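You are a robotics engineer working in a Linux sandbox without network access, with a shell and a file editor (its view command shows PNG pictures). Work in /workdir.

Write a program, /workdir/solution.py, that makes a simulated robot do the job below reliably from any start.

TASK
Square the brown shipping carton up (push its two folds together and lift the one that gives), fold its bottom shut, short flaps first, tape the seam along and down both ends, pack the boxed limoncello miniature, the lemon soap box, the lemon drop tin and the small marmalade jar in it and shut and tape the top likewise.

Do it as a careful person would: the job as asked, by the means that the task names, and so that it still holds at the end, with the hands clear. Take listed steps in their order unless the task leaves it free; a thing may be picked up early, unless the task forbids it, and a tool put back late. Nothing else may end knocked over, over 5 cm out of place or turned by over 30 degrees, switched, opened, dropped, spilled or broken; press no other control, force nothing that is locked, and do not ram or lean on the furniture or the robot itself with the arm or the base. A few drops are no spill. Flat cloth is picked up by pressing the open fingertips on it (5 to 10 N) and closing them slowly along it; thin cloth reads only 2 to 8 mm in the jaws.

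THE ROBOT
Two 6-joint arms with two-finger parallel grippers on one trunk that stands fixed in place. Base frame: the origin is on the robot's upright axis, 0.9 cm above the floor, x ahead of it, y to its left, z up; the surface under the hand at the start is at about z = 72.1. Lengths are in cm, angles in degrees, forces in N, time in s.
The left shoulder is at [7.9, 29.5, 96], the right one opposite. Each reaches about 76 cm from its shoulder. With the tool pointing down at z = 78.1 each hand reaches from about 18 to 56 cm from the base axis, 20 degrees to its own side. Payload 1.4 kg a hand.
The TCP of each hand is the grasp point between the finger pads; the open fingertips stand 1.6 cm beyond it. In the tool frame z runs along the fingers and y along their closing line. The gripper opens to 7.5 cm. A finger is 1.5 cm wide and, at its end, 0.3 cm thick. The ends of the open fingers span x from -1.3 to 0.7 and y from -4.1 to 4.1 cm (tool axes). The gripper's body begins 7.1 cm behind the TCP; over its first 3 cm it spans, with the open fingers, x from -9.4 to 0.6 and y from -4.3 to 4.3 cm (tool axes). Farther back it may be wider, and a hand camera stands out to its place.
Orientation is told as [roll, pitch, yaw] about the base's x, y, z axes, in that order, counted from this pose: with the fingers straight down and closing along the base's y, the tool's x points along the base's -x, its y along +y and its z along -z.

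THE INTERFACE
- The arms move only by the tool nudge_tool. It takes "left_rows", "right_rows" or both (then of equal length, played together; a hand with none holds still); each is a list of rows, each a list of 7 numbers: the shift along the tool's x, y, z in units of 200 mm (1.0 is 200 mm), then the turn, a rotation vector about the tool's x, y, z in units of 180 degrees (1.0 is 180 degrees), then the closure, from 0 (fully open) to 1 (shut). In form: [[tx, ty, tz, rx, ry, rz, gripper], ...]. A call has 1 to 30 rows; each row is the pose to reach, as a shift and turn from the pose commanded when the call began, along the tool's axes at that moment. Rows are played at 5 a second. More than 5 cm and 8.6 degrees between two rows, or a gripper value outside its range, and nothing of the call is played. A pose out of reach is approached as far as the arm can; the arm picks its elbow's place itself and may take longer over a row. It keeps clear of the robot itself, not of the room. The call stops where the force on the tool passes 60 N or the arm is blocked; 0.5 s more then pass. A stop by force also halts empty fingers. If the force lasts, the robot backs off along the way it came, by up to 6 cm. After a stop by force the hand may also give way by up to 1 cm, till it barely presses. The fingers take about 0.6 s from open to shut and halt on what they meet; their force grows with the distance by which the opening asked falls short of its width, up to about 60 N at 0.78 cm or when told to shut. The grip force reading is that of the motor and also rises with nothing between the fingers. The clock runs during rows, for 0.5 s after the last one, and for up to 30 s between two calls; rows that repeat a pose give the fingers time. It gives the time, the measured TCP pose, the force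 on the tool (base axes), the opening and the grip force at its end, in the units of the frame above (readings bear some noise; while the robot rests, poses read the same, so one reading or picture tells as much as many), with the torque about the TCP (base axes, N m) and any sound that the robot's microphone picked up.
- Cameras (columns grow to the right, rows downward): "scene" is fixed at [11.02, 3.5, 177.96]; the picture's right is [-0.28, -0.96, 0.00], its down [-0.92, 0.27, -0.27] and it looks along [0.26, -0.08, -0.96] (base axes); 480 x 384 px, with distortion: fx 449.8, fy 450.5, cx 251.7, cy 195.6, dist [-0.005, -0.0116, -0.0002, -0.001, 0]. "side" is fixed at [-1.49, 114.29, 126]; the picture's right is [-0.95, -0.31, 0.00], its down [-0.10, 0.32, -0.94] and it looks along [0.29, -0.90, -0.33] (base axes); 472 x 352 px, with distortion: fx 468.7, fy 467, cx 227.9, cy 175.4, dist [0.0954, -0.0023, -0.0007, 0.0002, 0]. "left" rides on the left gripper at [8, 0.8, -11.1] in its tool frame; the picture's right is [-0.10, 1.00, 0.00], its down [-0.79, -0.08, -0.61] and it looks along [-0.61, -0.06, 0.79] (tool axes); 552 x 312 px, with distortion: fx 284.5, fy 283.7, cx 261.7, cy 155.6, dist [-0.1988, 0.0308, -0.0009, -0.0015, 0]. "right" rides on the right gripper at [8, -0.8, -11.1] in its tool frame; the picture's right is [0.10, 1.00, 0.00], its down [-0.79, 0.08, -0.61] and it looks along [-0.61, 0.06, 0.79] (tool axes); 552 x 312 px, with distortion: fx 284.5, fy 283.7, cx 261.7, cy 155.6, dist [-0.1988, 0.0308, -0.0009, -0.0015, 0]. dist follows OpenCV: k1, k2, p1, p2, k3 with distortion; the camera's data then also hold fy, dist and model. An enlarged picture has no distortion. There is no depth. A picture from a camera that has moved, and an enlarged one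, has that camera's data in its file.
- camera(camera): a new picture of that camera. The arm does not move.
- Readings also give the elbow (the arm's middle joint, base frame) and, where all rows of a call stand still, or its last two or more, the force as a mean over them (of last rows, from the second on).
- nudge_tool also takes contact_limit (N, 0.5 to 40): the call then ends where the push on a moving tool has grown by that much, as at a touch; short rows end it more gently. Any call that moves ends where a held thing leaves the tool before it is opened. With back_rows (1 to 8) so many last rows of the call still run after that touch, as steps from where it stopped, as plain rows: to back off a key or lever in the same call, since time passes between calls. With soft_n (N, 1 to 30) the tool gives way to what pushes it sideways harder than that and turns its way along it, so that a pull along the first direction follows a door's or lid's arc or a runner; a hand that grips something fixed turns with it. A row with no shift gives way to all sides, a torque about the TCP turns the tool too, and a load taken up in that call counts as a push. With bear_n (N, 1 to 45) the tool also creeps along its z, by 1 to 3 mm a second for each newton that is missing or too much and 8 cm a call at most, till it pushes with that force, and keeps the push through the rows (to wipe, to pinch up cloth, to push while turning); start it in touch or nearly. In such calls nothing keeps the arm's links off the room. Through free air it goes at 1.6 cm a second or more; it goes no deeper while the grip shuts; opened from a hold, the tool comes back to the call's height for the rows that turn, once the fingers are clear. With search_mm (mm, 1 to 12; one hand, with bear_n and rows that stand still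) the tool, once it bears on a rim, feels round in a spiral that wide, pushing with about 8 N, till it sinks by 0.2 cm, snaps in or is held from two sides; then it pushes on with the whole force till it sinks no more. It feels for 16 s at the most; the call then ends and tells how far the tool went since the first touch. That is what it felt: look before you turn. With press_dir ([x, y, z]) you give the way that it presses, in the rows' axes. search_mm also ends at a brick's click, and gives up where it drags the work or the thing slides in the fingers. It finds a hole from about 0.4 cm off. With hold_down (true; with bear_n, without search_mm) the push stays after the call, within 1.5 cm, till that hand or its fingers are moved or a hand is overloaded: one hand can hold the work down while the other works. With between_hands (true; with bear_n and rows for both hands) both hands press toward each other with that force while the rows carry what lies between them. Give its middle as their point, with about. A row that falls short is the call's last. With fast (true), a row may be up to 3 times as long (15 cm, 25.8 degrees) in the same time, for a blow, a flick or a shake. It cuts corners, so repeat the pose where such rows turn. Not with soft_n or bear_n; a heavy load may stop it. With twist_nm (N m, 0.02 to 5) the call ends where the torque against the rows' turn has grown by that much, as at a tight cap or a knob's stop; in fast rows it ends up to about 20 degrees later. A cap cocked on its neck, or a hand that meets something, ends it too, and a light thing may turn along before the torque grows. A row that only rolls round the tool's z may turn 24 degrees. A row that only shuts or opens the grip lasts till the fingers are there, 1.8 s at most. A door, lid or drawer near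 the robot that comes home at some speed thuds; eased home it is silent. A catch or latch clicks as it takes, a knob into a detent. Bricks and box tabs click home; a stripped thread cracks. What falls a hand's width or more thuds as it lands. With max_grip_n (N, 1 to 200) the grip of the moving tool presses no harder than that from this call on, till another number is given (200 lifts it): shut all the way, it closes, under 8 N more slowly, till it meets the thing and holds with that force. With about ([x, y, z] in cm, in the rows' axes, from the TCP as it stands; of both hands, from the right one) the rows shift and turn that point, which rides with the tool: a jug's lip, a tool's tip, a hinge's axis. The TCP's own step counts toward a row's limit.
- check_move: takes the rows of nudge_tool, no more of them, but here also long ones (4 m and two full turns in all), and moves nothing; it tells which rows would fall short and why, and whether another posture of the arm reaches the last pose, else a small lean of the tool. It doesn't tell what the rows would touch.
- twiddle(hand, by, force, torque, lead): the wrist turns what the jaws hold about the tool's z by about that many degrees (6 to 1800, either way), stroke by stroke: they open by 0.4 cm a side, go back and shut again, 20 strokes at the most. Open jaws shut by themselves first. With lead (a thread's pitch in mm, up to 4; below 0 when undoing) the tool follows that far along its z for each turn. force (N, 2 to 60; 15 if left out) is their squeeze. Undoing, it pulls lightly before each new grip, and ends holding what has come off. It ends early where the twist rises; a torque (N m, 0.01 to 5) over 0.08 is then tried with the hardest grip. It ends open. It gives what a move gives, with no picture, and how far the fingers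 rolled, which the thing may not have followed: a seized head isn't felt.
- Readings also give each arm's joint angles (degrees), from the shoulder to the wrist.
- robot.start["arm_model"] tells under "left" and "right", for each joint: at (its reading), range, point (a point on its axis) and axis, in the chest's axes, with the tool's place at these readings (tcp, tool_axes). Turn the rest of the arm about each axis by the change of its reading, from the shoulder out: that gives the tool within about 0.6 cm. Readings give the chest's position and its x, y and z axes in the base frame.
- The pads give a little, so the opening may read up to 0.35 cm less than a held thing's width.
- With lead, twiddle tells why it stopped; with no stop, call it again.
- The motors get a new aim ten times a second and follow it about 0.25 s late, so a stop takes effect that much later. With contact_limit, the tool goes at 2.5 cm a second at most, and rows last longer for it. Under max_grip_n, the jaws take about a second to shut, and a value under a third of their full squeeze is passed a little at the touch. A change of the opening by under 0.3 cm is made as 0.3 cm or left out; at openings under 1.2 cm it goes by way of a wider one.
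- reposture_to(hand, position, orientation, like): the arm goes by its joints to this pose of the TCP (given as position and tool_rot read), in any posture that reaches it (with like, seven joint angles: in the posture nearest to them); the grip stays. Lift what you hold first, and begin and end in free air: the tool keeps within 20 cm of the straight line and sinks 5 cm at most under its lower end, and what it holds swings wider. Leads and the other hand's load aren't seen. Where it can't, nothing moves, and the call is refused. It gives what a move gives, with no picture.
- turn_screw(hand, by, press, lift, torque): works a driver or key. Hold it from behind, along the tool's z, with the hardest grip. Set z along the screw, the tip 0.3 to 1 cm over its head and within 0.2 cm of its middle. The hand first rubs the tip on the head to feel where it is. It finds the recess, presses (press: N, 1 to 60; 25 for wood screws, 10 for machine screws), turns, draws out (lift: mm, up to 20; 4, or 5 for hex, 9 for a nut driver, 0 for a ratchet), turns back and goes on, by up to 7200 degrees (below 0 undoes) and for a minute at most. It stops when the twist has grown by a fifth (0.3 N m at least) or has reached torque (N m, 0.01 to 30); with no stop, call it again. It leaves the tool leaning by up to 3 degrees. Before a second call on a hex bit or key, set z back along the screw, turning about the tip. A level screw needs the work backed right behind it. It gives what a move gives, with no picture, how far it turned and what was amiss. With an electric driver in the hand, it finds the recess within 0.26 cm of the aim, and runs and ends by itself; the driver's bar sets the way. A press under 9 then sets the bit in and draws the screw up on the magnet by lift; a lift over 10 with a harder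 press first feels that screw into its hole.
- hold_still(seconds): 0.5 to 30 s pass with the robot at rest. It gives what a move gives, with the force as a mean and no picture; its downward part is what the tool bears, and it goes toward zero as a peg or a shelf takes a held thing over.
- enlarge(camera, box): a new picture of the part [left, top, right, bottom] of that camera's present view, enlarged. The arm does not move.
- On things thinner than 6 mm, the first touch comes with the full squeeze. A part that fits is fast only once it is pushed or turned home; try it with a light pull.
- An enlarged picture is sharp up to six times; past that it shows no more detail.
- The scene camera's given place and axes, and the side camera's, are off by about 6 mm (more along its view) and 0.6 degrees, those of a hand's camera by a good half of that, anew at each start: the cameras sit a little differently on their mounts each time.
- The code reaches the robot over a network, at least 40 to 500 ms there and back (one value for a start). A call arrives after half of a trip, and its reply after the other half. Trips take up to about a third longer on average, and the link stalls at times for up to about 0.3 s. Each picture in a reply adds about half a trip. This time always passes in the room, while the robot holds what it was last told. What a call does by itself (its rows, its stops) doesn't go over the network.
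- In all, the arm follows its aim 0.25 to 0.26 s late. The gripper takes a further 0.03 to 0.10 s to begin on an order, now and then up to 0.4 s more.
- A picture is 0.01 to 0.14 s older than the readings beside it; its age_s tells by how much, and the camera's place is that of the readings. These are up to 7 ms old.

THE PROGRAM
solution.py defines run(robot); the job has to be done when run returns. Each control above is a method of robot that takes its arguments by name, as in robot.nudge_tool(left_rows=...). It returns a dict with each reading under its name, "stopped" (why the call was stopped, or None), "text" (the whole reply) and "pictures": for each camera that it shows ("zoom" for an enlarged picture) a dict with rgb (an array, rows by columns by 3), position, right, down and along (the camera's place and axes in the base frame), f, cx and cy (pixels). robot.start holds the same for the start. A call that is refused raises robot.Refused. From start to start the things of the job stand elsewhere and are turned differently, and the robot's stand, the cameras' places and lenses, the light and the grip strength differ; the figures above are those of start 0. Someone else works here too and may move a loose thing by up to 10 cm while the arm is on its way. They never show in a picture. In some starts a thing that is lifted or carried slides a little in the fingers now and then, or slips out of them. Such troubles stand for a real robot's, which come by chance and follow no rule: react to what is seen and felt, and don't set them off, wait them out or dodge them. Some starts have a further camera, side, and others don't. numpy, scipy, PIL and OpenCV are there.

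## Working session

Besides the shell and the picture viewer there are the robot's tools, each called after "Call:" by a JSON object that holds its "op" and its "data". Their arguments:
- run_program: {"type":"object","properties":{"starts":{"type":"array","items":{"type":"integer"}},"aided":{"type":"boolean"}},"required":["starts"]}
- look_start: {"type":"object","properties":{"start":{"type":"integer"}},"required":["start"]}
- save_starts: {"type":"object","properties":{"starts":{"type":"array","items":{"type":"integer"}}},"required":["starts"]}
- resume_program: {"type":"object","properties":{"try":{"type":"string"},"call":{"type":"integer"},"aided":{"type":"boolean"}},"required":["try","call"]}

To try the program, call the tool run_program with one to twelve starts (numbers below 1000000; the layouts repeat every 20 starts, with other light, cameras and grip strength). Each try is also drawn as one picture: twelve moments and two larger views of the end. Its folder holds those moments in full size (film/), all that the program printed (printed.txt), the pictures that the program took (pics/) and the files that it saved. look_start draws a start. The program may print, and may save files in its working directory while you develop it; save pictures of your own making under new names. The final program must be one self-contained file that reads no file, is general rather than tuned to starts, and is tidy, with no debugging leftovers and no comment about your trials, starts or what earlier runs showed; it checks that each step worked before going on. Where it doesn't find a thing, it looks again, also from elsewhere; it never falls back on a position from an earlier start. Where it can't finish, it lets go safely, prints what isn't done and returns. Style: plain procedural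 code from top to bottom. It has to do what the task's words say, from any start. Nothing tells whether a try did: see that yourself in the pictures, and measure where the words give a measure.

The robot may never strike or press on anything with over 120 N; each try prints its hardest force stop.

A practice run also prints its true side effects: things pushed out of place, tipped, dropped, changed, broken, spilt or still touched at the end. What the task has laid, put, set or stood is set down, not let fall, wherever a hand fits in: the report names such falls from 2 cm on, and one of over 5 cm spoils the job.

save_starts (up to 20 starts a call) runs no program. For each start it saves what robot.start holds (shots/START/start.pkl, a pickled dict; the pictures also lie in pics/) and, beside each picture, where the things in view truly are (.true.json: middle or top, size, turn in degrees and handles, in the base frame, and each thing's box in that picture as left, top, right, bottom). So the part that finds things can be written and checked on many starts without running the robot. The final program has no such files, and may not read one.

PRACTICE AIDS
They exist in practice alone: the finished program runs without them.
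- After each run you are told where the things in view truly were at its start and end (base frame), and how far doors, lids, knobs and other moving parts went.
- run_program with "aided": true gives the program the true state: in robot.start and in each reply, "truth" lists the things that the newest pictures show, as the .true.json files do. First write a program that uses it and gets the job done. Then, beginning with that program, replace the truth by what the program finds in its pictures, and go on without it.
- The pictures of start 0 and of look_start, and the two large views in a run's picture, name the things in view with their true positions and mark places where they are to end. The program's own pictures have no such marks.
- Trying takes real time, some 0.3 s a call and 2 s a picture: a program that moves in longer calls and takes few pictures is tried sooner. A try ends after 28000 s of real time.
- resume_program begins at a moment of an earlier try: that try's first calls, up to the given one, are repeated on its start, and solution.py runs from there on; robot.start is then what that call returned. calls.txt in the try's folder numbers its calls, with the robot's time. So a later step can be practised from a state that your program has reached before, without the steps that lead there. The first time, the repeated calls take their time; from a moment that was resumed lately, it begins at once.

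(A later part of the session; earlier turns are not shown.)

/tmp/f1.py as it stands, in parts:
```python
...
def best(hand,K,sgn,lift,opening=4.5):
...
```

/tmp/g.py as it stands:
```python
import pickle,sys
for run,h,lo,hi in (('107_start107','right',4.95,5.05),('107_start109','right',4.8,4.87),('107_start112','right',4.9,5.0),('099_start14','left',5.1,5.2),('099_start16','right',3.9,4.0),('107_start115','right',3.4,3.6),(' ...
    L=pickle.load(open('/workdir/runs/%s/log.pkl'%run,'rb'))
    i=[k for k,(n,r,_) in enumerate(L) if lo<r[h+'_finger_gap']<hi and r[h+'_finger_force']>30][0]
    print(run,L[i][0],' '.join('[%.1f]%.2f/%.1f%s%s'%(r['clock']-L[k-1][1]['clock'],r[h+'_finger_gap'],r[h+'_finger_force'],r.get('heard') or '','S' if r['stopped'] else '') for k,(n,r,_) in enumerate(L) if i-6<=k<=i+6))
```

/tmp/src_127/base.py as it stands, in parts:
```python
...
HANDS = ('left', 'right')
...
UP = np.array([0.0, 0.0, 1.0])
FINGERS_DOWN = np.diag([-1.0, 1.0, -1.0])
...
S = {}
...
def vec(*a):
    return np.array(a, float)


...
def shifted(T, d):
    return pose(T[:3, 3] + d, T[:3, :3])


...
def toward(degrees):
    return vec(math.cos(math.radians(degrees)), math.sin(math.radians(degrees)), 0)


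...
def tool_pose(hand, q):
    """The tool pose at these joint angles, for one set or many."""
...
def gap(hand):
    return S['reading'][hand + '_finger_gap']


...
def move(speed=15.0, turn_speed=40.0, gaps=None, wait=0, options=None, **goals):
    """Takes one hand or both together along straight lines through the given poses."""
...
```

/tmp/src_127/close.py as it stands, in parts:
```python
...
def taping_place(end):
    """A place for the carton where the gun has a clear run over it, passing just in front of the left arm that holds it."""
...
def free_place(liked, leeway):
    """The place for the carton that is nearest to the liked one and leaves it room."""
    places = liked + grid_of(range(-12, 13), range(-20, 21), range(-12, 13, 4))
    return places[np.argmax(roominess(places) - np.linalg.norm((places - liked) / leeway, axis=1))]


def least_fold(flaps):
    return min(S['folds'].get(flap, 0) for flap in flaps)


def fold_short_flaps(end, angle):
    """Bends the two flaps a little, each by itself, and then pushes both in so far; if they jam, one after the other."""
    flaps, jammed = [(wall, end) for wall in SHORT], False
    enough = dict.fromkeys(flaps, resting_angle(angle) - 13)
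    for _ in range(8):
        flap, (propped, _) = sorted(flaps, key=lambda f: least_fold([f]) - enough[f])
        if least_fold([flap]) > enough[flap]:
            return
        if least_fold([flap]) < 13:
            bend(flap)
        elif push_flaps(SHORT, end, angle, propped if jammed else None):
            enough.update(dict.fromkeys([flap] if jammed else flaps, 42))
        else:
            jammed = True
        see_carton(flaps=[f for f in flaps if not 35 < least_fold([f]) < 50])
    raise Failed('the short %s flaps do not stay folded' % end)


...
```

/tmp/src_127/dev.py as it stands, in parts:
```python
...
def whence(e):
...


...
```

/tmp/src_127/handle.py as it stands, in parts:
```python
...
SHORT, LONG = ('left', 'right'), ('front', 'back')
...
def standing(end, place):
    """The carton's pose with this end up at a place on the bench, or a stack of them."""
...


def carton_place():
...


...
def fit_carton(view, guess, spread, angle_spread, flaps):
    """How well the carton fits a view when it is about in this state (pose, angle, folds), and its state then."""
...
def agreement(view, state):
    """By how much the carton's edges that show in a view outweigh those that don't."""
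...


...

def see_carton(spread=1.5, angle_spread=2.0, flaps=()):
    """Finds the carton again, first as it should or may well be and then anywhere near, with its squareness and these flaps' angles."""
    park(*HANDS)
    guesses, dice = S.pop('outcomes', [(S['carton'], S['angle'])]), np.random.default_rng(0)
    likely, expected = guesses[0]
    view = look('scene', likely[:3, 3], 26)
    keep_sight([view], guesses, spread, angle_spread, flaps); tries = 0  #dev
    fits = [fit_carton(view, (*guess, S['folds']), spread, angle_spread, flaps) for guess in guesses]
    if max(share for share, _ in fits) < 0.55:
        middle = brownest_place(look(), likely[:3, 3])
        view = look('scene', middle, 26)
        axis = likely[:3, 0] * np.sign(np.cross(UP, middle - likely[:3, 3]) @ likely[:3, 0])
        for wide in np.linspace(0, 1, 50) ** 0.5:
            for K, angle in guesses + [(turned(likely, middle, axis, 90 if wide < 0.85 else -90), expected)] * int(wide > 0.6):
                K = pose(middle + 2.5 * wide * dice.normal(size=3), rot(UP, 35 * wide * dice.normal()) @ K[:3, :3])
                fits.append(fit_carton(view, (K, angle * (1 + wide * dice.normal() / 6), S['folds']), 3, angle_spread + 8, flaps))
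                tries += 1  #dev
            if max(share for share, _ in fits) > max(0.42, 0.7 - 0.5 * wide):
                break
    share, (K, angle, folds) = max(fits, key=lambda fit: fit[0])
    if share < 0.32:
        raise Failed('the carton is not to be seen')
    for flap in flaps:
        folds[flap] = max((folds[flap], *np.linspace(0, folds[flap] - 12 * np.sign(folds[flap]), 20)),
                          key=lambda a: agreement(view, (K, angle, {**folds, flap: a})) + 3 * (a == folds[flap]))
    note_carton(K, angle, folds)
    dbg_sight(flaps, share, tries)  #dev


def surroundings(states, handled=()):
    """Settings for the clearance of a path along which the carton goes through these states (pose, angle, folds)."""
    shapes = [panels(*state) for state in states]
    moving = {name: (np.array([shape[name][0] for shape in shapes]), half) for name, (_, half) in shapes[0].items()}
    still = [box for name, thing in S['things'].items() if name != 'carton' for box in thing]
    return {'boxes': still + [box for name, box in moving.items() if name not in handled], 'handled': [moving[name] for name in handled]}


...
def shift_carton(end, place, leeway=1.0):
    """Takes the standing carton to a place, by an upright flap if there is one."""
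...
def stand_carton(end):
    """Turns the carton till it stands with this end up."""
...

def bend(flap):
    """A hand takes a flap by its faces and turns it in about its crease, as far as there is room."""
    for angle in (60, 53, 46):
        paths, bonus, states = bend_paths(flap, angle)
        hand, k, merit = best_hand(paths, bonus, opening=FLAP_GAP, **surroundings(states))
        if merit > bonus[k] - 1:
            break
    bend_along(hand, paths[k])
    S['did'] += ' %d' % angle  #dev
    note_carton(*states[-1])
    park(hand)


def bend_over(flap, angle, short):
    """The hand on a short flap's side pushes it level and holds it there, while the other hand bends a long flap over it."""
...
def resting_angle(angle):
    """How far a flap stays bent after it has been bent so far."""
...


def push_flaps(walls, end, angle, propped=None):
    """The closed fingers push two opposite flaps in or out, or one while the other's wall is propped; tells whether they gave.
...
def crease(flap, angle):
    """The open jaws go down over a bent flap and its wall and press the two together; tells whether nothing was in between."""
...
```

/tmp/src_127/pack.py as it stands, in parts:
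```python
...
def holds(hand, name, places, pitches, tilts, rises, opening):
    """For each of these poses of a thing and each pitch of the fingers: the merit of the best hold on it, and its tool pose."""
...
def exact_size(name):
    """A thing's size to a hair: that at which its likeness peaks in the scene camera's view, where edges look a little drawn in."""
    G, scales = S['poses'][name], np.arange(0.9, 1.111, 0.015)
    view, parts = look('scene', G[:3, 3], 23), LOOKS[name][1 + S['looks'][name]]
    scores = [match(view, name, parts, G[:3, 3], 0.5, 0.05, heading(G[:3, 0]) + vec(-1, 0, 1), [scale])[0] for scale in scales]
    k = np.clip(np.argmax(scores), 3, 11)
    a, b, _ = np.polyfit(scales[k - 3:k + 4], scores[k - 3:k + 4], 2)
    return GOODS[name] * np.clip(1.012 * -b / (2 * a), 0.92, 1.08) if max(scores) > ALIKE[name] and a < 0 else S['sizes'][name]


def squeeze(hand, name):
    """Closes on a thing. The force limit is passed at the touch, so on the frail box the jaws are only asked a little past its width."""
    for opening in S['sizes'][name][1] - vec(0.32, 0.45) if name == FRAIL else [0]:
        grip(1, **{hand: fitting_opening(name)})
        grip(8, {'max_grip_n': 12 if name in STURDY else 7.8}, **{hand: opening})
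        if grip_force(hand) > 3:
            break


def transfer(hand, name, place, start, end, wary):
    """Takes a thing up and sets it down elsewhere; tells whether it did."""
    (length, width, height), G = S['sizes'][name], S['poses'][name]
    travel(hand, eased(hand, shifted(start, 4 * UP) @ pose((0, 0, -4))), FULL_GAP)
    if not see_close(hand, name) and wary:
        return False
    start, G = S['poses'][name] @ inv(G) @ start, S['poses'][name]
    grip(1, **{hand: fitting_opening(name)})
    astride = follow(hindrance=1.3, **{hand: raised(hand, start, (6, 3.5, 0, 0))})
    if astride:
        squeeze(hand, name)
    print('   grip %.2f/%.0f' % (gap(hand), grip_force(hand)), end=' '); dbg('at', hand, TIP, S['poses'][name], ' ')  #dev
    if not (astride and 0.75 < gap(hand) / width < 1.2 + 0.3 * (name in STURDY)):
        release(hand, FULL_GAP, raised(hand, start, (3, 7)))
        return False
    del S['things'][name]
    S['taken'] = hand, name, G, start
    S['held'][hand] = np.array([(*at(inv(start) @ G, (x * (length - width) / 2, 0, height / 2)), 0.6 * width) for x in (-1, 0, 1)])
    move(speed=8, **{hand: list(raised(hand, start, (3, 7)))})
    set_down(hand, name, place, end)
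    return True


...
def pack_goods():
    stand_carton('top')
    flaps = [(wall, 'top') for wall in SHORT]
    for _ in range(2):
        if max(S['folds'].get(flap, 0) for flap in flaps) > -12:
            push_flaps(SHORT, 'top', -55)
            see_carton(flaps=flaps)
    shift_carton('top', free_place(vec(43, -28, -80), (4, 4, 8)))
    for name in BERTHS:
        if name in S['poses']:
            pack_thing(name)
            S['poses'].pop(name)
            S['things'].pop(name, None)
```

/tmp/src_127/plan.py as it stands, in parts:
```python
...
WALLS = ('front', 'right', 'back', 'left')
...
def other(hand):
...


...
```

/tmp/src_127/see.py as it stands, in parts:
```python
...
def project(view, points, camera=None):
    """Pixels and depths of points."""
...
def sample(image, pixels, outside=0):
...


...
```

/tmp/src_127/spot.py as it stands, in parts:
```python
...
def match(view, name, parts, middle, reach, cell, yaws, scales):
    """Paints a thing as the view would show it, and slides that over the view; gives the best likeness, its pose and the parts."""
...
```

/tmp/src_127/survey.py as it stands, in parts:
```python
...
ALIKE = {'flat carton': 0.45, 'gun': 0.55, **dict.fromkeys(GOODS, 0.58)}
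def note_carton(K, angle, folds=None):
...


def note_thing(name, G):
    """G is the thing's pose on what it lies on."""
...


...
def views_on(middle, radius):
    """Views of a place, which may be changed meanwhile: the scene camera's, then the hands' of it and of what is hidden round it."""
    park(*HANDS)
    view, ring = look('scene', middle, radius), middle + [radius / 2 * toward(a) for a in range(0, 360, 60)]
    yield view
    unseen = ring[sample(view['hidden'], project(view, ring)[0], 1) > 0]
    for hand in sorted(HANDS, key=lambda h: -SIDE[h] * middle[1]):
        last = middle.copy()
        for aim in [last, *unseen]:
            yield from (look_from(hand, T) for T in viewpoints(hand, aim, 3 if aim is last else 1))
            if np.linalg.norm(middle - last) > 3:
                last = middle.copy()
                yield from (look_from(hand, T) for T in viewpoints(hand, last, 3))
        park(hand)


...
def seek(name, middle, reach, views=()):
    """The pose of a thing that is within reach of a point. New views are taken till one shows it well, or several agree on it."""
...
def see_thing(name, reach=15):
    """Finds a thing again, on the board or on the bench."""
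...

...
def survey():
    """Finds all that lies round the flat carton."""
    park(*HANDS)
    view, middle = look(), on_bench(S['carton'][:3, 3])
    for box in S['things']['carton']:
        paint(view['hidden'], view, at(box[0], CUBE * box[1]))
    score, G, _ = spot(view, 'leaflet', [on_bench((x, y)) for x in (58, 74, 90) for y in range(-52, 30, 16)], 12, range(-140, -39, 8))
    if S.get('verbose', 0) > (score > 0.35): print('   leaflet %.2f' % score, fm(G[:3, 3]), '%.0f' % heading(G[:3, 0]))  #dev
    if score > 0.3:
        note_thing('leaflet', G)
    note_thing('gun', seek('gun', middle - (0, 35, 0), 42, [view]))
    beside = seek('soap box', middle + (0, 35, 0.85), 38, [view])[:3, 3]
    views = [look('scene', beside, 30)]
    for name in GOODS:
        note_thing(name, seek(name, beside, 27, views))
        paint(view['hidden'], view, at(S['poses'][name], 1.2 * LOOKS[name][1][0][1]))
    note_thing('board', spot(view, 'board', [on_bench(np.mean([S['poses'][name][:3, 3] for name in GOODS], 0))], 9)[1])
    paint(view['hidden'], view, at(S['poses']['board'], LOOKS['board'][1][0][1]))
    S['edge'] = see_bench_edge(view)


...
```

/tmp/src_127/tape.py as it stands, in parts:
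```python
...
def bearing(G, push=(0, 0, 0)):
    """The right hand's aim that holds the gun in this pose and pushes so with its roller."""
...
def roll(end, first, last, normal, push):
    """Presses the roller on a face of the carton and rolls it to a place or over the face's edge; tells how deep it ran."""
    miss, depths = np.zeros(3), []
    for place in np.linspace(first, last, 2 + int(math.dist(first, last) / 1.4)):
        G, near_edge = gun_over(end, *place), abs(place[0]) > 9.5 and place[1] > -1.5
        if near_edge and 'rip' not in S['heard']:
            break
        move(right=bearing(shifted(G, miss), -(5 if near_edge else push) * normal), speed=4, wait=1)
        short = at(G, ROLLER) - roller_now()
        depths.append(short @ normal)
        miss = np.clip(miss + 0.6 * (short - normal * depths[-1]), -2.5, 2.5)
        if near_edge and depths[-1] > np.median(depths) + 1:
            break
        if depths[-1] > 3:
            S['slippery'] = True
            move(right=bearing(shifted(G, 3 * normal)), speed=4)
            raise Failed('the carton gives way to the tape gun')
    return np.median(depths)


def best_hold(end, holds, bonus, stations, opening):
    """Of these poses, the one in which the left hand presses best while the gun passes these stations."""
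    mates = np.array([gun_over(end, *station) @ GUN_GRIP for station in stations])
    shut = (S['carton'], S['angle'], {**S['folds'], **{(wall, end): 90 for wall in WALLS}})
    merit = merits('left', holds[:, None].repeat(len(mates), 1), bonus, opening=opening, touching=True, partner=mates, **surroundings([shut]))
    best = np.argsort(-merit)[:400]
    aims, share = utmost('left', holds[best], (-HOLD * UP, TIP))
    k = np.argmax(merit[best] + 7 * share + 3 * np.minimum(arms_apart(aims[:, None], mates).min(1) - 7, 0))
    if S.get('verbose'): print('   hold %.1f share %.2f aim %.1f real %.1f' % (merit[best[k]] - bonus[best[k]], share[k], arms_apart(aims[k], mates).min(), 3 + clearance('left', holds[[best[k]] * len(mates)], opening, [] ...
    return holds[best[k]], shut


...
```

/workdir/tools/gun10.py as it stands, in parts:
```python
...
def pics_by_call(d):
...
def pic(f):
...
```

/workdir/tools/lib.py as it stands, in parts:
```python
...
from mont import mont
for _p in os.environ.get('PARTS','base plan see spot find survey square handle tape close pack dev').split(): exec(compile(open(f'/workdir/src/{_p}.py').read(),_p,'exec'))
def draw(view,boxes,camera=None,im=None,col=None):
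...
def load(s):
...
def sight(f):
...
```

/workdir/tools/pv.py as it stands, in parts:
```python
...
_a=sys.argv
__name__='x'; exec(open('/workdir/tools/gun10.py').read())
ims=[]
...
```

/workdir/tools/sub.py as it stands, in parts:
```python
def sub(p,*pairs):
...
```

```bash
cd /workdir && python3 - <<'E'
import pickle,glob,re
for f in sorted(glob.glob('runs/12[12]_*/log.pkl')+glob.glob('runs/116_*/log.pkl')):
    log=pickle.load(open(f,'rb'))
    s=''.join(('S' if 'snap' in str(r.get('heard','')) else str(str(r.get('heard','')).count('rip') or '.')) for k,r,a in log if isinstance(r,dict) and 'left_position' in r)
    print(f[5:17],[m for m in re.findall(r'\d(?:\.{0,12}[\dS])+',s)])
E
```

```text
116_start142 []
116_start143 ['1.1.111......1111.111.11.111.S', '11.111.......1111.111.11.111S']
116_start147 []
116_start148 ['11.11.1......1111.111.11.111.S', '1.11111......1111.111.11.1.1S']
116_start149 ['11.1.11......1111.111.11.111.S', '11.11.....11111.111.11.1.SS']
116_start152 ['111.1.......1111.111.11.111.S', '1.111.1......1111.111.11.111S']
116_start153 ['11.1.11......1111.111.11.111.S', '11.1111.....1.111.1111.1.1.1S']
116_start154 ['111.11......1111.11.111.1.1.S', '11.11.1......1111.111.11.111S']
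116_start155 ['1.1.111......1111.1111.1.111.S']
116_start156 ['1.1.11.1......1111.111.11.111.S', '11.11.1......1111.111.11.111S']
116_start157 ['1.1.111.....1.1111.11.11.111.S', '11.1111......1111.111.11.111S']
116_start159 ['111...........S.........1...S', '1.1.1......1.1111.111.1.111.S', '1.11........S.111.111.11....S', '1.11.11......11111.11.11.111S']
121_start160 ['11.11......1.111.111.11.111.S']
121_start161 ['1.1.11......11.111.111.11.111.S', '11.1111......1111.111.11.111S']
121_start162 []
121_start163 ['1.1111......1111.111.11.111.S']
121_start164 ['11.111......1111.111.11.111.S', '1.11.2.......1111.11.111.1.1S']
121_start165 ['11.11......1.1111.111.11.111.S', '11.1111......11111.11.11.111S']
121_start166 ['11.111......1111.111.11.111.S', '1S1.111......11111.111.11.1.SS']
121_start167 ['11.111...11.1111.111.11.111.S', '11.111.....11.1111.11.11.111S']
121_start169 ['11.1.11......1111.111.11.111.S', '11.1111......1111.111.11.111S']
121_start170 ['11.111.....11.111.111.11.111.S', '11.11.......1111.1111.1.1.1S']
121_start171 ['11.11......111.11.111.11.111.S', '1.11111......11111.11.11.1.1S']
121_start178 ['1.1.111..1.1.1111.111.11.111.S', '11.1111......1111.11.111.111S']
122_start162 []
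122_start164 []
122_start169 []
```

```bash
cd /workdir && ls -lt --time-style=+%d-%H:%M $(grep -l "max_grip\|squeeze" exp/*.py) | awk '{print $6,$7}' | head -8; f=$(ls -t $(grep -l "squeeze\|limoncello" $(grep -l "max_grip" exp/*.py)) | head -1); echo $f; head -30 $f | cut -c1-220; ls *.md notes* 2>/dev/null; python3 - <<'E'
import pickle,glob,re
for f in sorted(glob.glob('runs/12[1-4]_*/log.pkl')+glob.glob('runs/11[3-9]_*/log.pkl')):
    log=pickle.load(open(f,'rb')); out=[]
    for i,(k,r,a) in enumerate(log):
        if isinstance(a,dict) and a.get('max_grip_n',99)<8:
            h='left' if 'left_rows' in a else 'right'; c=a[h+'_rows'][-1][6]
            if c<1: out.append('%s ask %.2f gap %.2f F %.1f>%.1f'%(h[0],7.5*(1-c),r[h+'_finger_gap'],r[h+'_finger_force'],log[i+2][1].get(h+'_finger_force',-1)))
    if out: print(f[5:17],' | '.join(out[:5]))
E
```

```text
05-03:17 exp/g7.py
05-03:12 exp/g6.py
05-03:07 exp/g5.py
05-02:34 exp/g4.py
04-21:11 exp/g3.py
04-03:58 exp/e13.py
exp/g7.py
#use base plan see spot find survey square handle tape close pack main dev
SEE_LEGS = False
def run(robot):
    robot = dev_begin(robot); S['verbose'] = 0; park(*HANDS); look(); true_things(); S['verbose'] = 0
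    import io, contextlib
    name = 'boxed limoncello miniature'; rng = np.random.default_rng(1)
    t = TRUTH[name]; size = np.array(t['size']); G = pose(np.array(t['centre']) - size[2] / 2 * UP, rot(UP, t['yaw'] + 90 * (size[1] > size[0])))
    S['sizes'][name] = vec(size[:2].max(), size[:2].min(), size[2]); S['poses'][name] = G; width = size[:2].max() / 3
    ways = [(h, *holds(h, name, [G], PITCHES, TILTS, (0, 3, 7), 6)) for h in HANDS]
    hand, m, T = max(((h, np.minimum(m[0], 0) - np.abs(PITCHES - 6) / 40 + 0.5 * (h == 'right'), T) for h, m, T in ways), key=lambda x: x[1].max())
    cap = (4.5, 7.5, 200)[int(round(10 * t['centre'][0])) % 3]
    start = shifted(T[0, m.argmax()], 0.5 * UP); print(hand, '%.2f' % width, PITCHES[m.argmax()], cap)
    travel(hand, eased(hand, shifted(start, 7 * UP)), 6.5)
    follow(**{hand: raised(hand, start, (6, 3.5, 0, 0))}); A = S['aim'][hand]; rows = ['cap %g width %.2f' % (cap, width)]
    st = lambda: '%+.2f/%.1f%s' % (gap(hand) - width, grip_force(hand), 'C' * ('crack' in S.pop('heard', '')))
    for i in range(20):
        with contextlib.redirect_stdout(io.StringIO()):
            tilt = rng.uniform(-5, 5); under, cap = rng.uniform(0.24, 0.34), 7.8
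            B = turned(turned(A, A[:3, 3], UP, rng.uniform(-3, 3)), A[:3, 3], G[:3, 0], tilt)
            move(turn_speed=20, gaps={hand: width + 1.5 + rng.uniform(0, 0.4)}, options={'max_grip_n': 200}, **{hand: B}); c = S['robot'].n
            grip(8, {'max_grip_n': cap}, **{hand: max(width - under, 0)}); o = ['t%+2.0f u%.2f c%.1f' % (tilt, under, cap), st()]
            move(speed=8, wait=2, **{hand: shifted(B, 2 * UP)}); o.append('^' + st())
            move(speed=8, **{hand: B}); o.append('v' + st() + 'S' * (S['robot'].n - c - 3))
            grip(**{hand: width + 1.8})
        rows.append(' '.join(o)); open('log.txt', 'w').write('\n'.join(rows) + '\n')
        if 'C' in rows[-1]: break
    release(hand, 6, raised(hand, start, (3, 7))); park(hand)
```

```bash
cd /workdir && for f in $(grep -l "^cap \|^t[+-]" runs/*/log.txt 2>/dev/null); do echo "$f $(wc -l < $f) $(head -1 $f | cut -c1-30) :: $(tail -1 $f | cut -c1-90)"; done | tail -40; ls -d runs/11[0-9]_* | sed 's/_start.*//' | uniq -c | tr '\n' ' '; for g in g4 g5 g6; do echo "-- $g"; sed -n '/for i in\|for cap\|for k in/,$p' exp/$g.py | cut -c1-200 | head -9; done; python3 - <<'E'
import pickle
log=pickle.load(open('/workdir/runs/121_start171/log.pkl','rb')); k,r,a=log[500]; print(k,list(r)[:12],str(a)[:200])
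E
```

```text
runs/118_start112/log.txt 15 cap 7.5 width 3.83 :: t +1 u0.17 -0.13/0.0 ^-0.13/0.1 ^-0.13/0.1 v-0.10/0.2
runs/118_start113/log.txt 4 cap 200 width 3.93 :: t -2 u0.22 -0.01/11.2 ^-0.07/7.8 ^-0.07/8.3 v-0.07/8.8
runs/118_start121/log.txt 15 cap 200 width 4.07 :: t +1 u0.17 -0.25/2.8 ^-0.25/1.9 ^-0.25/2.1 v-0.23/3.1S
runs/118_start138/log.txt 13 cap 200 width 3.57 :: t -0 u0.22 -0.19/0.1 ^-0.19/0.1 ^-0.19/0.1 v-0.19/0.1
runs/118_start148/log.txt 15 cap 4.5 width 4.00 :: t +1 u0.17 -0.19/9.7 ^-0.19/10.3 ^-0.19/10.5 v-0.21/9.9
runs/118_start152/log.txt 15 cap 7.5 width 3.83 :: t +1 u0.17 +0.06/5.4 ^-0.07/6.3 ^-0.07/5.8 v-0.03/6.9
runs/118_start153/log.txt 4 cap 200 width 3.93 :: t -2 u0.22 +0.02/15.0 ^+0.02/15.0 ^+0.02/15.1 v+0.02/13.9
runs/118_start157/log.txt 15 cap 200 width 4.03 :: t +1 u0.17 -0.18/0.0 ^-0.18/0.0 ^-0.18/0.1 v-0.17/0.4
runs/119_start110/log.txt 29 cap 200 width 3.73 :: t-3 u0.30 c7.5 -0.17/10.3 ^-0.24/6.3 v-0.24/6.3
runs/119_start121/log.txt 29 cap 200 width 4.07 :: t-3 u0.30 c7.5 -0.09/8.1 ^-0.09/7.7 v-0.09/7.7
runs/119_start143/log.txt 3 cap 7.5 width 3.63 :: t+4 u9.00 c7.5 -0.31/6.9C ^-0.55/3.3 v-0.53/5.7
runs/119_start149/log.txt 4 cap 7.5 width 3.73 :: t+3 u9.00 c5.5 -0.58/5.4C ^-0.58/5.8 v-0.56/6.0
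runs/119_start157/log.txt 29 cap 200 width 4.03 :: t-3 u0.30 c7.5 -0.10/10.0 ^-0.10/10.3 v-0.10/10.1
runs/120_start115/log.txt 17 cap 7.5 width 3.97 :: t-2 u0.24 c7.8 -0.02/6.0 ^-0.27/0.2C v-0.27/0.0S
runs/120_start138/log.txt 21 cap 200 width 3.57 :: t+2 u0.33 c7.8 +0.03/7.2 ^+0.03/7.0 v+0.03/7.2
runs/120_start143/log.txt 8 cap 7.5 width 3.63 :: t+5 u0.31 c7.8 -0.42/7.1C ^-0.42/7.7 v-0.42/7.2S
runs/120_start149/log.txt 21 cap 7.5 width 3.73 :: t+2 u0.33 c7.8 -0.29/7.4 ^-0.29/6.2 v-0.29/6.4
     12 runs/110       1 runs/111       1 runs/112       1 runs/113       1 runs/114       1 runs/115      12 runs/116       6 runs/117       8 runs/118       5 runs/119 -- g4
    for i in range(30):
        with contextlib.redirect_stdout(io.StringIO()):
            B = turned(turned(A, A[:3, 3], UP, rng.uniform(-3, 3)), A[:3, 3], G[:3, 0], rng.uniform(-6, 6))
            move(gaps={hand: width + 1.5}, options={'max_grip_n': 200}, **{hand: B}); o = []
            for opening in np.arange(width + 0.42 + rng.uniform(0, 0.07), 0.85 * width, -0.06):
                grip(1, {'max_grip_n': 4.5}, **{hand: opening + 0.55}); c = S['robot'].n
                grip(1, **{hand: opening})
                if grip_force(hand) > 0.7: o.append('%.2f:' % opening + st() + 'S' * (S['robot'].n - c > 1))
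                if grip_force(hand) > 3.3: break
-- g5
    for i in range(14):
        with contextlib.redirect_stdout(io.StringIO()):
            tilt = rng.uniform(-6, 6) * (1 if i < 10 else 2.3); under = (0.12, 0.17, 0.22)[i % 3]
            B = turned(turned(A, A[:3, 3], UP, rng.uniform(-3, 3)), A[:3, 3], G[:3, 0], tilt)
            move(gaps={hand: width + 1.8}, options={'max_grip_n': 200}, **{hand: B}); c = S['robot'].n
            grip(3, {'max_grip_n': cap}, **{hand: width - under}); o = ['t%+3.0f u%.2f' % (tilt, under), st()]
            move(speed=8, **{hand: shifted(B, 2 * UP)}); o.append('^' + st())
            move(speed=8, wait=3, **{hand: shifted(B, 3 * UP)}); o.append('^' + st())
            move(speed=8, **{hand: B}); o.append('v' + st() + 'S' * (S['robot'].n - c - 4))
-- g6
    for i in range(28):
        with contextlib.redirect_stdout(io.StringIO()):
            tilt = rng.uniform(-5, 5); under, cap = ((0.45, 7.5), (9, 7.5), (9, 5.5), (0.3, 7.5))[i % 4]
            B = turned(turned(A, A[:3, 3], UP, rng.uniform(-3, 3)), A[:3, 3], G[:3, 0], tilt)
            move(turn_speed=20, gaps={hand: width + 1.5 + rng.uniform(0, 0.4)}, options={'max_grip_n': 200}, **{hand: B}); c = S['robot'].n
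            grip(8, {'max_grip_n': cap}, **{hand: max(width - under, 0)}); o = ['t%+2.0f u%.2f c%.1f' % (tilt, under, cap), st()]
            move(speed=8, wait=2, **{hand: shifted(B, 2 * UP)}); o.append('^' + st())
            move(speed=8, **{hand: B}); o.append('v' + st() + 'S' * (S['robot'].n - c - 3))
            grip(**{hand: width + 1.8})
660 ['stopped', 'clock', 'left_position', 'left_tool_rot', 'left_force', 'left_mean force', 'left_torque', 'left_finger_gap', 'left_finger_force', 'left_joint angles', 'left_elbow', 'right_position'] {'left': array([[-0.34837997,  0.67193622,  0.65355421, 71.78823106],
       [ 0.50639625,  0.72164594, -0.47200634,  9.82746509],
       [-0.7887929 ,  0.16651985, -0.59167297, 75.00974575],
       [
```

```bash
cd /workdir && for r in 120_start115 120_start143 119_start143 119_start149 118_start153 118_start148; do echo "== $r"; sed 's/ v[-+].*//; s/ c[0-9.]*//' runs/$r/log.txt | tr '\n' '|' | cut -c1-620; echo; done; for r in runs/117_*; do echo "== $r $(wc -l < $r/printed.txt) $(grep -c C $r/printed.txt)"; tail -2 $r/printed.txt | cut -c1-170; done; python3 - <<'E'
import pickle,glob
n=0
for f in sorted(glob.glob('/workdir/runs/1[012][0-9]_*/log.pkl')):
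    try: log=pickle.load(open(f,'rb'))
    except Exception: continue
    for i,(k,r,a) in enumerate(log):
        if 'crack' in str(r.get('heard')):
            print(f[14:26],k,' | '.join('%.2f/%.0f %.2f/%.0f'%(x['left_finger_gap'],x['left_finger_force'],x['right_finger_gap'],x['right_finger_force']) for _,x,_ in log[i-1:i+2]))
E
```

```text
== 120_start115
cap 7.5 width 3.97|t+0 u0.34 -0.09/9.8 ^-0.11/9.0|t-2 u0.28 -0.01/5.4 ^-0.03/5.3|t+0 u0.24 -0.12/10.4 ^-0.13/11.1|t-2 u0.32 -0.09/10.4 ^-0.12/7.8|t-4 u0.28 -0.02/5.6 ^-0.11/6.5|t+3 u0.27 -0.14/11.6 ^-0.14/11.8|t+5 u0.31 -0.08/5.8 ^-0.12/3.5|t-3 u0.34 -0.03/5.2 ^-0.14/6.1|t+1 u0.32 -0.15/10.6 ^-0.17/10.7|t-5 u0.29 -0.13/8.9 ^-0.15/6.8|t+1 u0.33 -0.12/9.8 ^-0.15/7.5|t+3 u0.29 -0.11/10.4 ^-0.15/8.5|t-4 u0.32 -0.13/7.8 ^-0.15/6.9|t-3 u0.32 -0.13/8.1 ^-0.15/7.0|t+4 u0.33 +0.01/6.5 ^-0.14/6.0|t-2 u0.24 -0.02/6.0 ^-0.27/0.2C|

== 120_start143
cap 7.5 width 3.63|t+0 u0.34 -0.20/5.3 ^-0.20/6.2|t-2 u0.28 -0.25/6.1 ^-0.25/6.0|t+0 u0.24 -0.28/3.3 ^-0.28/3.8|t-2 u0.32 -0.31/5.6 ^-0.31/5.6|t-4 u0.28 -0.28/6.2 ^-0.28/6.3|t+3 u0.27 -0.09/0.1 ^-0.09/0.1|t+5 u0.31 -0.42/7.1C ^-0.42/7.7|

== 119_start143
cap 7.5 width 3.63|t+0 u0.45 -0.20/5.2 ^-0.20/4.8|t+4 u9.00 -0.31/6.9C ^-0.55/3.3|

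== 119_start149
cap 7.5 width 3.73|t+0 u0.45 -0.06/10.3 ^-0.12/6.4|t+4 u9.00 -0.01/4.9 ^-0.12/5.9|t+3 u9.00 -0.58/5.4C ^-0.58/5.8|

== 118_start153
cap 200 width 3.93|t +0 u0.12 -0.01/6.2 ^-0.01/5.6 ^-0.01/5.8|t -4 u0.17 +0.10/15.5 ^+0.10/15.3 ^+0.10/15.8|t -2 u0.22 +0.02/15.0 ^+0.02/15.0 ^+0.02/15.1|

== 118_start148
cap 4.5 width 4.00|t +0 u0.12 -0.30/45.8 ^-0.30/45.8 ^-0.30/45.5|t -4 u0.17 -0.04/3.3 ^-0.13/4.7 ^-0.13/4.7|t -2 u0.22 -0.06/4.2 ^-0.06/4.1 ^-0.06/3.9|t +4 u0.12 -0.15/12.1 ^-0.15/11.6 ^-0.15/11.4|t +1 u0.17 -0.08/3.3 ^-0.33/46.8 ^-0.33/46.2|t +3 u0.22 -0.11/7.1 ^-0.11/7.1 ^-0.11/7.5|t -2 u0.12 -0.26/46.5 ^-0.28/46.5 ^-0.28/46.3|t -2 u0.17 -0.17/11.8 ^-0.17/11.8 ^-0.17/11.6|t -4 u0.22 -0.11/6.9 ^-0.11/7.1 ^-0.11/7.4|t -4 u0.12 -0.06/2.9 ^-0.08/1.3 ^-0.11/0.1|t +7 u0.17 +0.00/5.4 ^-0.28/49.0 ^-0.28/48.9|t -0 u0.22 -0.36/47.9 ^-0.36/48.3 ^-0.36/48.1|t+13 u0.12 +0.24/6.0 ^+0.09/5.7 ^+0.09/5.7|t +1 u0.17 -0.19/9.7 ^-

== runs/117_start110 1 0
left 3.7 6
== runs/117_start112 1 0
right 3.8 6
== runs/117_start115 1 0
left 3.9 -24
== runs/117_start143 1 0
left 3.6 6
== runs/117_start149 1 0
left 3.7 6
== runs/117_start2 1 0
right 3.9 -18
107_start110 642 4.84/0 4.12/0 | 4.84/0 3.54/0 | 4.84/0 3.54/0
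107_start115 589 5.08/0 3.50/36 | 5.08/0 3.38/7 | 5.08/0 3.38/6
116_start143 637 4.72/0 3.54/2 | 4.72/0 3.16/7 | 4.72/0 3.16/7
116_start149 648 3.53/13 6.51/0 | 3.15/4 6.51/0 | 3.15/5 6.51/0
117_start115 571 3.78/20 7.50/0 | 3.28/20 7.50/0 | 3.34/6 7.50/0
117_start143 44 3.59/4 7.51/0 | 2.94/14 7.51/0 | 2.24/16 7.51/0
117_start149 477 3.51/4 7.50/0 | 3.21/4 7.50/0 | 3.25/6 7.50/0
117_start2/l 72 7.49/0 3.89/3 | 7.49/0 3.48/9 | 7.49/0 3.48/8
118_start157 64 5.82/0 7.50/0 | 3.89/0 7.50/0 | 3.89/0 7.50/0
119_start143 15 5.43/0 7.51/0 | 3.32/7 7.51/0 | 3.08/3 7.51/0
119_start149 20 5.50/0 7.50/0 | 3.15/5 7.50/0 | 3.15/6 7.50/0
120_start115 86 3.95/6 7.50/0 | 3.70/0 7.50/0 | 3.70/0 7.50/0
120_start143 40 5.13/0 7.51/0 | 3.21/7 7.51/0 | 3.21/7 7.51/0
```

```bash
cd /workdir && python3 - <<'E'
exec(open('tools/sub.py').read())
sub('src/survey.py',
"    unseen = ring[sample(view['hidden'], project(view, ring)[0], 1) > 0]\n",
"    unseen = ring[(sample(view['hidden'], project(view, ring)[0], 1) > 0) & (np.abs(ring[:, 1]) < max(abs(middle[1]) + 1, 52))]\n",
"    note_thing('gun', seek('gun', middle - (0, 35, 0), 42, [view]))\n",
"    if 'gun' in S['poses']:\n        see_thing('gun')\n    else:\n        note_thing('gun', seek('gun', middle - (0, 35, 0), 42, [view]))\n")
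sub('src/handle.py',
'''def bend(flap):
    """A hand takes a flap by its faces and turns it in about its crease, as far as there is room."""
    for angle in (60, 53, 46):''',
'''def bend(flap, angles=(60, 53, 46)):
    """A hand takes a flap by its faces and turns it about its crease, to the first of these angles for which there is room."""
    for angle in angles:''',
"        folds[flap] = max((folds[flap], *np.linspace(0, folds[flap] - 12 * np.sign(folds[flap]), 20)),",
"        folds[flap] = max((folds[flap], *(np.linspace(0, folds[flap], 26) - 12 * np.sign(folds[flap]))),")
sub('src/close.py',
'''if they jam, one after the other."""
    flaps, jammed = [(wall, end) for wall in SHORT], False''',
'''if they jam, one after the other.

    A flap that stays upright after its bend has caught on the ends of the long flaps, which are then spread."""
    flaps, jammed, bent = [(wall, end) for wall in SHORT], False, []''',
'''    for _ in range(8):
        flap, (propped, _)''','''    for _ in range(10):
        flap, (propped, _)''',
'''        if least_fold([flap]) < 13:
            bend(flap)
''','''        if least_fold([flap]) < 6 and flap in bent:
            bent = []
            for wall in LONG:
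                bend((wall, end), [-20])
                see_carton()
        elif least_fold([flap]) < 13:
            bend(flap)
            bent.append(flap)
''')
sub('src/tape.py',
"    miss, depths = np.zeros(3), []\n","    miss, depths, rips = np.zeros(3), [], []\n",
"        move(right=bearing(shifted(G, miss), -(5","        rips.append(S['heard'].count('rip'))\n        move(right=bearing(shifted(G, miss), -(5",
"        if depths[-1] > 3:\n","        dragged = normal is UP and rips[-4:] == [S['heard'].count('rip')] * 4\n        if depths[-1] > 3 or dragged:\n",
"    return holds[best[k]], shut\n","    S['slippery'] |= bool(share[k] < 0.76)\n    return holds[best[k]], shut\n",
'''while the gun passes these stations."""''','''while the gun passes these stations. A weak hold calls for a light push."""''')
sub('src/pack.py',
"if max(scores) > ALIKE[name] and a < 0 else","if max(scores) > 0.42 and a < -5 else",
"vec(0.32, 0.45) if name","vec(0.32, 0.45, 0.65, 1) if name",
"0.75 < gap(hand) / width","0.7 < gap(hand) / width",
"            S['things'].pop(name, None)\n","            S['things'].pop(name, None)\n    if 'crack' in S['heard']:\n        print('Trouble: one of the goods has cracked')\n")
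E
grep -n "heard" src/base.py; grep -n "^LONG\|^SHORT\|SHORT, LONG\|LONG, SHORT\|LONG =" src/*.py; cat > /tmp/t7.py <<'E'
import sys,json
sys.argv=['x']
__name__='x'; exec(open('/workdir/tools/gun10.py').read())
P,a,b=pics_by_call('/workdir/runs/127_start219'); load(219); S['table']=72.5; S['edge']=toward(0),0
for h in HANDS:
    T=tool_pose(h,vec(-25,-25,85,70,90,0)); S['reading'][h+'_position']=list(T[:3,3]); S['reading'][h+'_tool_rot']=list(Rotation.from_matrix(T[:3,:3]@FINGERS_DOWN).as_euler('xyz',degrees=True))
def get(d):
    src='\n'.join(l for l in open(d+'/handle.py').read().split('\n') if '#dev' not in l); g=globals(); exec(src[src.index('def see_carton'):src.index('def surroundings')],g); return g['see_carton']
old,new=get('/tmp/src_127'),get('/workdir/src')
def park(*a): pass
def look(*a): return pic(P[N])
L,R=('left','top'),('right','top')
N=842; F={(w,'bottom'):90 for w in WALLS}; note_carton(standing('top',vec(42,-20,-83)),88,{**F,L:-28,R:-28}); new(spread=3,flaps=[L,R,('front','top'),('back','top')])
print(fm(carton_place()),{k[0]:round(v) for k,v in S['folds'].items() if k[1]=='top'})
for N in (852,862,874,886,898,925,1006):
    K,A=S['carton'],S['angle']; o=[]
    for g in ({L:31,R:-28 if N==852 else -7},{L:-7,R:31 if N>852 else -28}):
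      for f in (old,new):
        note_carton(K,A,{**F,**g}); f(flaps=[L,R]); o.append('%d/%d'%(S['folds'][L],S['folds'][R]))
    print(N,fm(carton_place()),o)
E
timeout 400 python3 /tmp/t7.py
```

```text
298:    S['heard'] = S.get('heard', '') + str(reply.get('heard') or '')
src/handle.py:3:SHORT, LONG = ('left', 'right'), ('front', 'back')Traceback (most recent call last):
  File "/tmp/t7.py", line 4, in <module>
    P,a,b=pics_by_call('/workdir/runs/127_start219'); load(219); S['table']=72.5; S['edge']=toward(0),0
                                                      ~~~~^^^^^
  File "<string>", line 16, in load
FileNotFoundError: [Errno 2] No such file or directory: '/workdir/shots/219/start.pkl'
```

```bash
cd /workdir && sed -i 's/load(219)/load(19)/' /tmp/t7.py && timeout 400 python3 /tmp/t7.py; grep -n "CHECKPOINT 5" -A16 runs/121_start171/log.txt | cut -c1-170
```

```text
(41.5 -16.9 -83.3) {'left': -33, 'right': -27, 'front': 2, 'back': 3}
852 (40.9 -17.6 -80.4) ['37/-42', '37/-42', '-9/-26', '-9/-26']
862 (40.8 -16.6 -80.5) ['3/-20', '3/-20', '-7/12', '-7/-9']
874 (40.7 -16.6 -80.8) ['39/-19', '39/-19', '-6/11', '-6/-9']
886 (40.7 -16.6 -80.8) ['14/-18', '14/-18', '-6/0', '-6/-8']
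898 (40.7 -16.6 -80.8) ['3/-19', '3/-19', '-6/0', '-6/-8']
925 (40.7 -16.6 -81.0) ['0/-12', '-10/-12', '-13/11', '-13/-9']
1006 (40.3 -15.8 -82.8) ['2/-2', '-12/-2', '-27/10', '-27/10']
132:CHECKPOINT 5 call 801 clock 1931.6
133-[820] carry r 2.4 0-9 to (42 -18 -83): (41 -18 -83) a89  sh0.69 | a89 
134-[830] bend 60: (41 -18 -83) a89 (-27 29) sh0.61 | a89 lt=-28 rt=29
135-[842] bend 60: (42 -18 -83) a89 (32 28) sh0.53 WIDE7 | a89 lt=28 rt=29
136-[878] pair (4 0 4 0 6 0) 15/15: (42 -18 -83) a89 (60 63) sh0.59 | a89 lt=59 rt=60
137-[886] crease r 1.9/2.1: (42 -18 -83) a89  sh0.63 | a89 
138-[912] bend: (42 -18 -83) a89 (24) sh0.67 | a89 ft=24
139-[931] carry r 2.4 0-9 to (48 -13 -42): (49 -12 -43) a89  sh0.68 | a89 
140-[968] front (6 0 9 0) 16/16: (49 -12 -43) a89 (47 23) sh0.71 | a89 bt=47 ft=22
141-[1004] back (5 0 7 0) 14/14: (49 -12 -43) a89 (49 47) sh0.70 | a89 bt=46 ft=47 lt=88
142-CHECKPOINT 6 call 1005 clock 2218.7
143-   close gun 0.66 (0.7 -0.3) 89
144-   close gun 0.66 (0.7 -0.3) 93
145-   close gun 0.66 (0.7 -0.3) 89
146-   gun grip 2.18
147-   hold 2.9 share 0.84 aim 12.4 real 5.5 (43 44 82 15 82 -9)
148-   hold 2.4 share 1.00 aim 7.0 real 5.2 (24 63 54 37 34 -20)
```

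```bash
cd /workdir && python3 - <<'E'
exec(open('tools/sub.py').read())
sub('src/handle.py',
"def see_carton(spread=1.5, angle_spread=2.0, flaps=()):","def see_carton(spread=1.5, angle_spread=2.0, flaps=(), caught=()):",
'''with its squareness and these flaps' angles."""''','''with its squareness and these flaps' angles.

    Flaps that may have caught on their way in are also tried upright."""''',
"    if max(share for share, _ in fits) < 0.55:\n",
"""    if caught:
        fits.append(fit_carton(view, (likely, expected, {**S['folds'], **dict.fromkeys(caught, -6)}), spread, angle_spread, flaps))
        fits = [max(fits, key=lambda fit: agreement(view, fit[1]))]
    if max(share for share, _ in fits) < 0.55:
""")
sub('src/close.py',
"""            for wall in LONG:
                bend((wall, end), [-20])
                see_carton()
        elif least_fold([flap]) < 13:
            bend(flap)
            bent.append(flap)
        elif push_flaps(SHORT, end, angle, propped if jammed else None):
            enough.update(dict.fromkeys([flap] if jammed else flaps, 42))
        else:
            jammed = True
        see_carton(flaps=[f for f in flaps if not 35 < least_fold([f]) < 50])
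""",
"""            for wall in LONG:
                bend((wall, end), [-20])
                see_carton()
        upright = [flap] * int(least_fold([flap]) < 13)
        if upright:
            bend(flap)
            bent.append(flap)
        elif push_flaps(SHORT, end, angle, propped if jammed else None):
            enough.update(dict.fromkeys([flap] if jammed else flaps, 42))
        else:
            jammed = True
        see_carton(flaps=[f for f in flaps if not 35 < least_fold([f]) < 50], caught=upright)
""")
E
grep -n '#dev' src/handle.py | sed -n 1,4p | cut -c1-200; sed -i 's/f(flaps=\[L,R\]); o.app/f(flaps=[L,R],**({"caught":[max(g,key=g.get)]} if f is new else {})); o.app/' /tmp/t7.py; cat > /tmp/t8.py <<'E'
exec(open('/workdir/tools/lib.py').read())
import re,time
t0=time.time()
for d in sorted(glob.glob('/workdir/runs/121_*')+glob.glob('/workdir/runs/116_*'))[::-1]:
    o=[]
    for l in open(d+'/log.txt'):
        m=re.match(r'\[(\d+)\] bend \d\d:',l)
        if not m: continue
        f=min(glob.glob(d+'/sight_*'),key=lambda f:abs(int(f[-8:-4])-int(m[1]))); V,args=sight(f); flaps=args[2]
        c=[f for f in flaps if min(abs(S['folds'].get(f,0)-resting_angle(a)) for a in (60,53,46))<1e-6]
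        if not c: continue
        fits=[fit_carton(V[0],(S['carton'],S['angle'],{**S['folds'],**x}),1.5,2,flaps) for x in ({},{c[0]:-6})]
        o.append(' '.join('%d:%.0f'%(f[1][2][c[0]],agreement(V[0],f[1])) for f in fits)+'='+(re.findall(c[0][0][0]+c[0][1][0]+r'=(-?\d+)',l)+['?'])[0])
    print(d[-3:],' | '.join(o),flush=True)
    if time.time()-t0>100: break
E
(timeout 300 python3 /tmp/t7.py > /tmp/o7 2>&1 &) ; timeout 300 python3 /tmp/t8.py; sleep 5; cat /tmp/o7
```

```text
70:    keep_sight([view], guesses, spread, angle_spread, flaps); tries = 0  #dev
83:                tries += 1  #dev
93:    dbg_sight(flaps, share, tries)  #dev
154:    S['did'] = 'carry %s %.1f %d-%d to %s' % (hand[0], merit, first, last, fm([*goal[:2, 3], heading(goal[:3, 0])], 0))  #devTraceback (most recent call last):
  File "/tmp/t8.py", line 10, in <module>
    c=[f for f in flaps if min(abs(S['folds'].get(f,0)-resting_angle(a)) for a in (60,53,46))<1e-6]
                  ^^^^^
TypeError: 'float' object is not iterable
```

```bash
cd /workdir && sed -i 's/flaps=args\[2\]/flaps=args[3]/' /tmp/t8.py; timeout 300 python3 /tmp/t8.py; cat /tmp/o7
```

```text
178 24:130 -5:99=24 | 30:116 -6:90=29 | 24:96 -6:73=24 | 23:91 22:108=23
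171 25:129 -7:97=24 | 29:145 -1:121=28 | 28:78 -3:57=29 | 31:59 16:51=28
170 25:149 1:95=24 | 29:144 29:144=28 | 23:114 4:76=24 | 30:105 10:77=28
169 24:130 -5:108=24 | 32:114 -7:94=29 | 25:38 -5:17=23 | 23:37 22:37=24
167 25:134 22:137=24 | 29:115 0:61=29 | 26:90 24:88=24 | 29:75 -2:55=29
166 24:131 23:130=24 | 29:142 -6:99=28 | 22:97 21:95=22 | 30:79 -5:46=29
165 25:155 -15:115=24 | 29:169 -7:136=28 | 28:123 -6:82=28 | 25:123 24:122=24
164 24:104 22:102=24 | 30:123 -6:99=28 | 24:97 -4:76=24 | 30:92 -5:67=29
163 25:99 -5:70=24 | 30:104 -5:75=28 | 30:83 -6:58=28 | 24:63 -4:44=24
162 
161 24:112 -11:75=24 | 28:105 -6:78=28 | 23:80 -12:55=24 | 29:65 -6:39=28
160 23:164 -3:139=24 | 32:170 -11:131=29
159 24:173 -5:141=24 | 31:181 -6:135=28 | 22:95 -6:66=23 | 27:106 -7:60=28
157 24:177 -6:147=24 | 29:163 -6:123=28 | 29:148 -5:113=29 | 23:143 -5:102=23
156 24:146 0:85=24 | 29:125 -5:73=29 | 20:125 19:125=20 | 28:118 -7:87=28
155 25:114 -4:83=24 | 31:136 -5:104=28
154 27:164 -3:126=28 | 30:161 -7:115=29 | 30:114 -5:78=30 | 25:111 24:109=25
153 25:120 -6:79=25 | 30:124 -6:87=29 | 21:89 20:88=21 | 30:74 20:67=29
152 23:120 -5:90=24 | 30:124 -7:100=28 | 28:107 -5:75=28 | 24:113 -4:88=23
149 24:80 -5:52=24 | 30:95 -2:70=29 | 23:69 -6:49=23 | 31:51 -5:29=30
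148 26:107 -4:81=24 | 29:114 -9:81=28 | 30:87 -5:52=29 | 23:70 21:68=23
147 22:145 -12:109=24 | 31:129 -6:103=29
143 24:110 -3:81=24 | 30:110 -7:81=28 | 23:80 -5:50=24 | 30:82 -5:38=29
142 23:135 -6:100=24 | 30:135 -5:102=29
```

```bash
cd /workdir && cat > exp/jam.py <<'E'
#use base plan see spot find survey square handle tape close pack main dev
def provoke():
    stand_carton('bottom'); flaps = [(wall, 'bottom') for wall in SHORT]
    shift_carton('bottom', free_place(vec(42, -18, -83), (4, 6, 8)))
    push_flaps(SHORT, 'bottom', -55); see_carton(flaps=flaps)
    for wall in LONG:
        bend((wall, 'bottom'), [16]); see_carton(flaps=[(wall, 'bottom')])
    note_carton(S['carton'], S['angle'], {**S['folds'], **{(w, 'bottom'): 0 for w in LONG}})
def unjam():
    fold_short_flaps('bottom', 108); crease(('right', 'bottom'), 158); see_carton()
    bend_over(('front', 'bottom'), 52, ('left', 'bottom')); see_carton(flaps=[('front', 'bottom')])
    shift_carton('bottom', taping_place('bottom'))
whole_job = run; ALL = STEPS
SEE_LEGS = True
def run(robot):
    global STEPS
    import sys, contextlib
    y = robot.start['truth'] and [t['centre'][1] for t in robot.start['truth'] if 'limoncello' in t['name']]
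    key = round(robot.start['right_position'][1], 0)
    STEPS = ALL[:4] if y and abs(y[0] + 0.6) < 0.3 else ALL[:1] if y and abs(y[0] - 30.9) < 0.15 or not y else ALL[:2] + (('provoke', provoke), ('unjam', unjam))
    with open('log.txt', 'w', buffering=1) as f, contextlib.redirect_stdout(f):
        try: whole_job(robot)
        except Exception as e: print('CRASH', repr(e), whence(e))
    lines = open('log.txt').read().split('\n')
    print('\n'.join(l[:150] for l in lines if l.startswith(('Trouble', 'CRASH', 'Not done', 'The carton', '   tape'))))
E
python3 - <<'E'
import pickle
for s in (7,12,19,4,5,11,211):
    st=pickle.load(open(f'/workdir/shots/{s}/start.pkl','rb')); print(s,st['left_position'],st['right_position'])
E
sleep 45; cat /tmp/o7; pgrep -f t7.py
```

```text
7 [38.15, 22.98, 94.81] [27.14, -2.18, 94.77]
12 [39.57, 40.05, 93.42] [28.54, -27.17, 102.32]
19 [30.69, 13.18, 100.6] [31.81, -9.91, 97.15]
4 [36.53, 21.22, 94.36] [31.5, -11.03, 97.54]
5 [27.94, 43.9, 95.88] [35.61, -16.81, 93.64]
11 [27.62, 44.75, 95.94] [36.13, -21.02, 96.11]
211 [27.47, 44.47, 99.69] [29.8, -15.08, 100.68]
(41.5 -16.9 -83.3) {'left': -33, 'right': -27, 'front': 2, 'back': 3}
852 (40.9 -17.6 -80.4) ['37/-42', '-9/-26', '-9/-26', '-9/-26']
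862 (40.8 -16.6 -80.5) ['3/-20', '-7/-9', '-7/12', '-7/-9']
874 (40.7 -16.6 -80.8) ['3/-19', '-6/-9', '-6/11', '-6/-9']
886 (40.7 -16.6 -80.8) ['3/-19', '-6/-9', '-6/0', '-6/-9']
898 (40.7 -16.6 -80.9) ['3/-19', '-6/-9', '-6/0', '-6/-9']
925 (40.7 -16.5 -80.9) ['0/-12', '-13/-9', '-13/11', '-13/-9']
1006 (40.0 -13.5 -82.9) ['2/-2', '-7/-7', '-13/11', '-8/-6']
```

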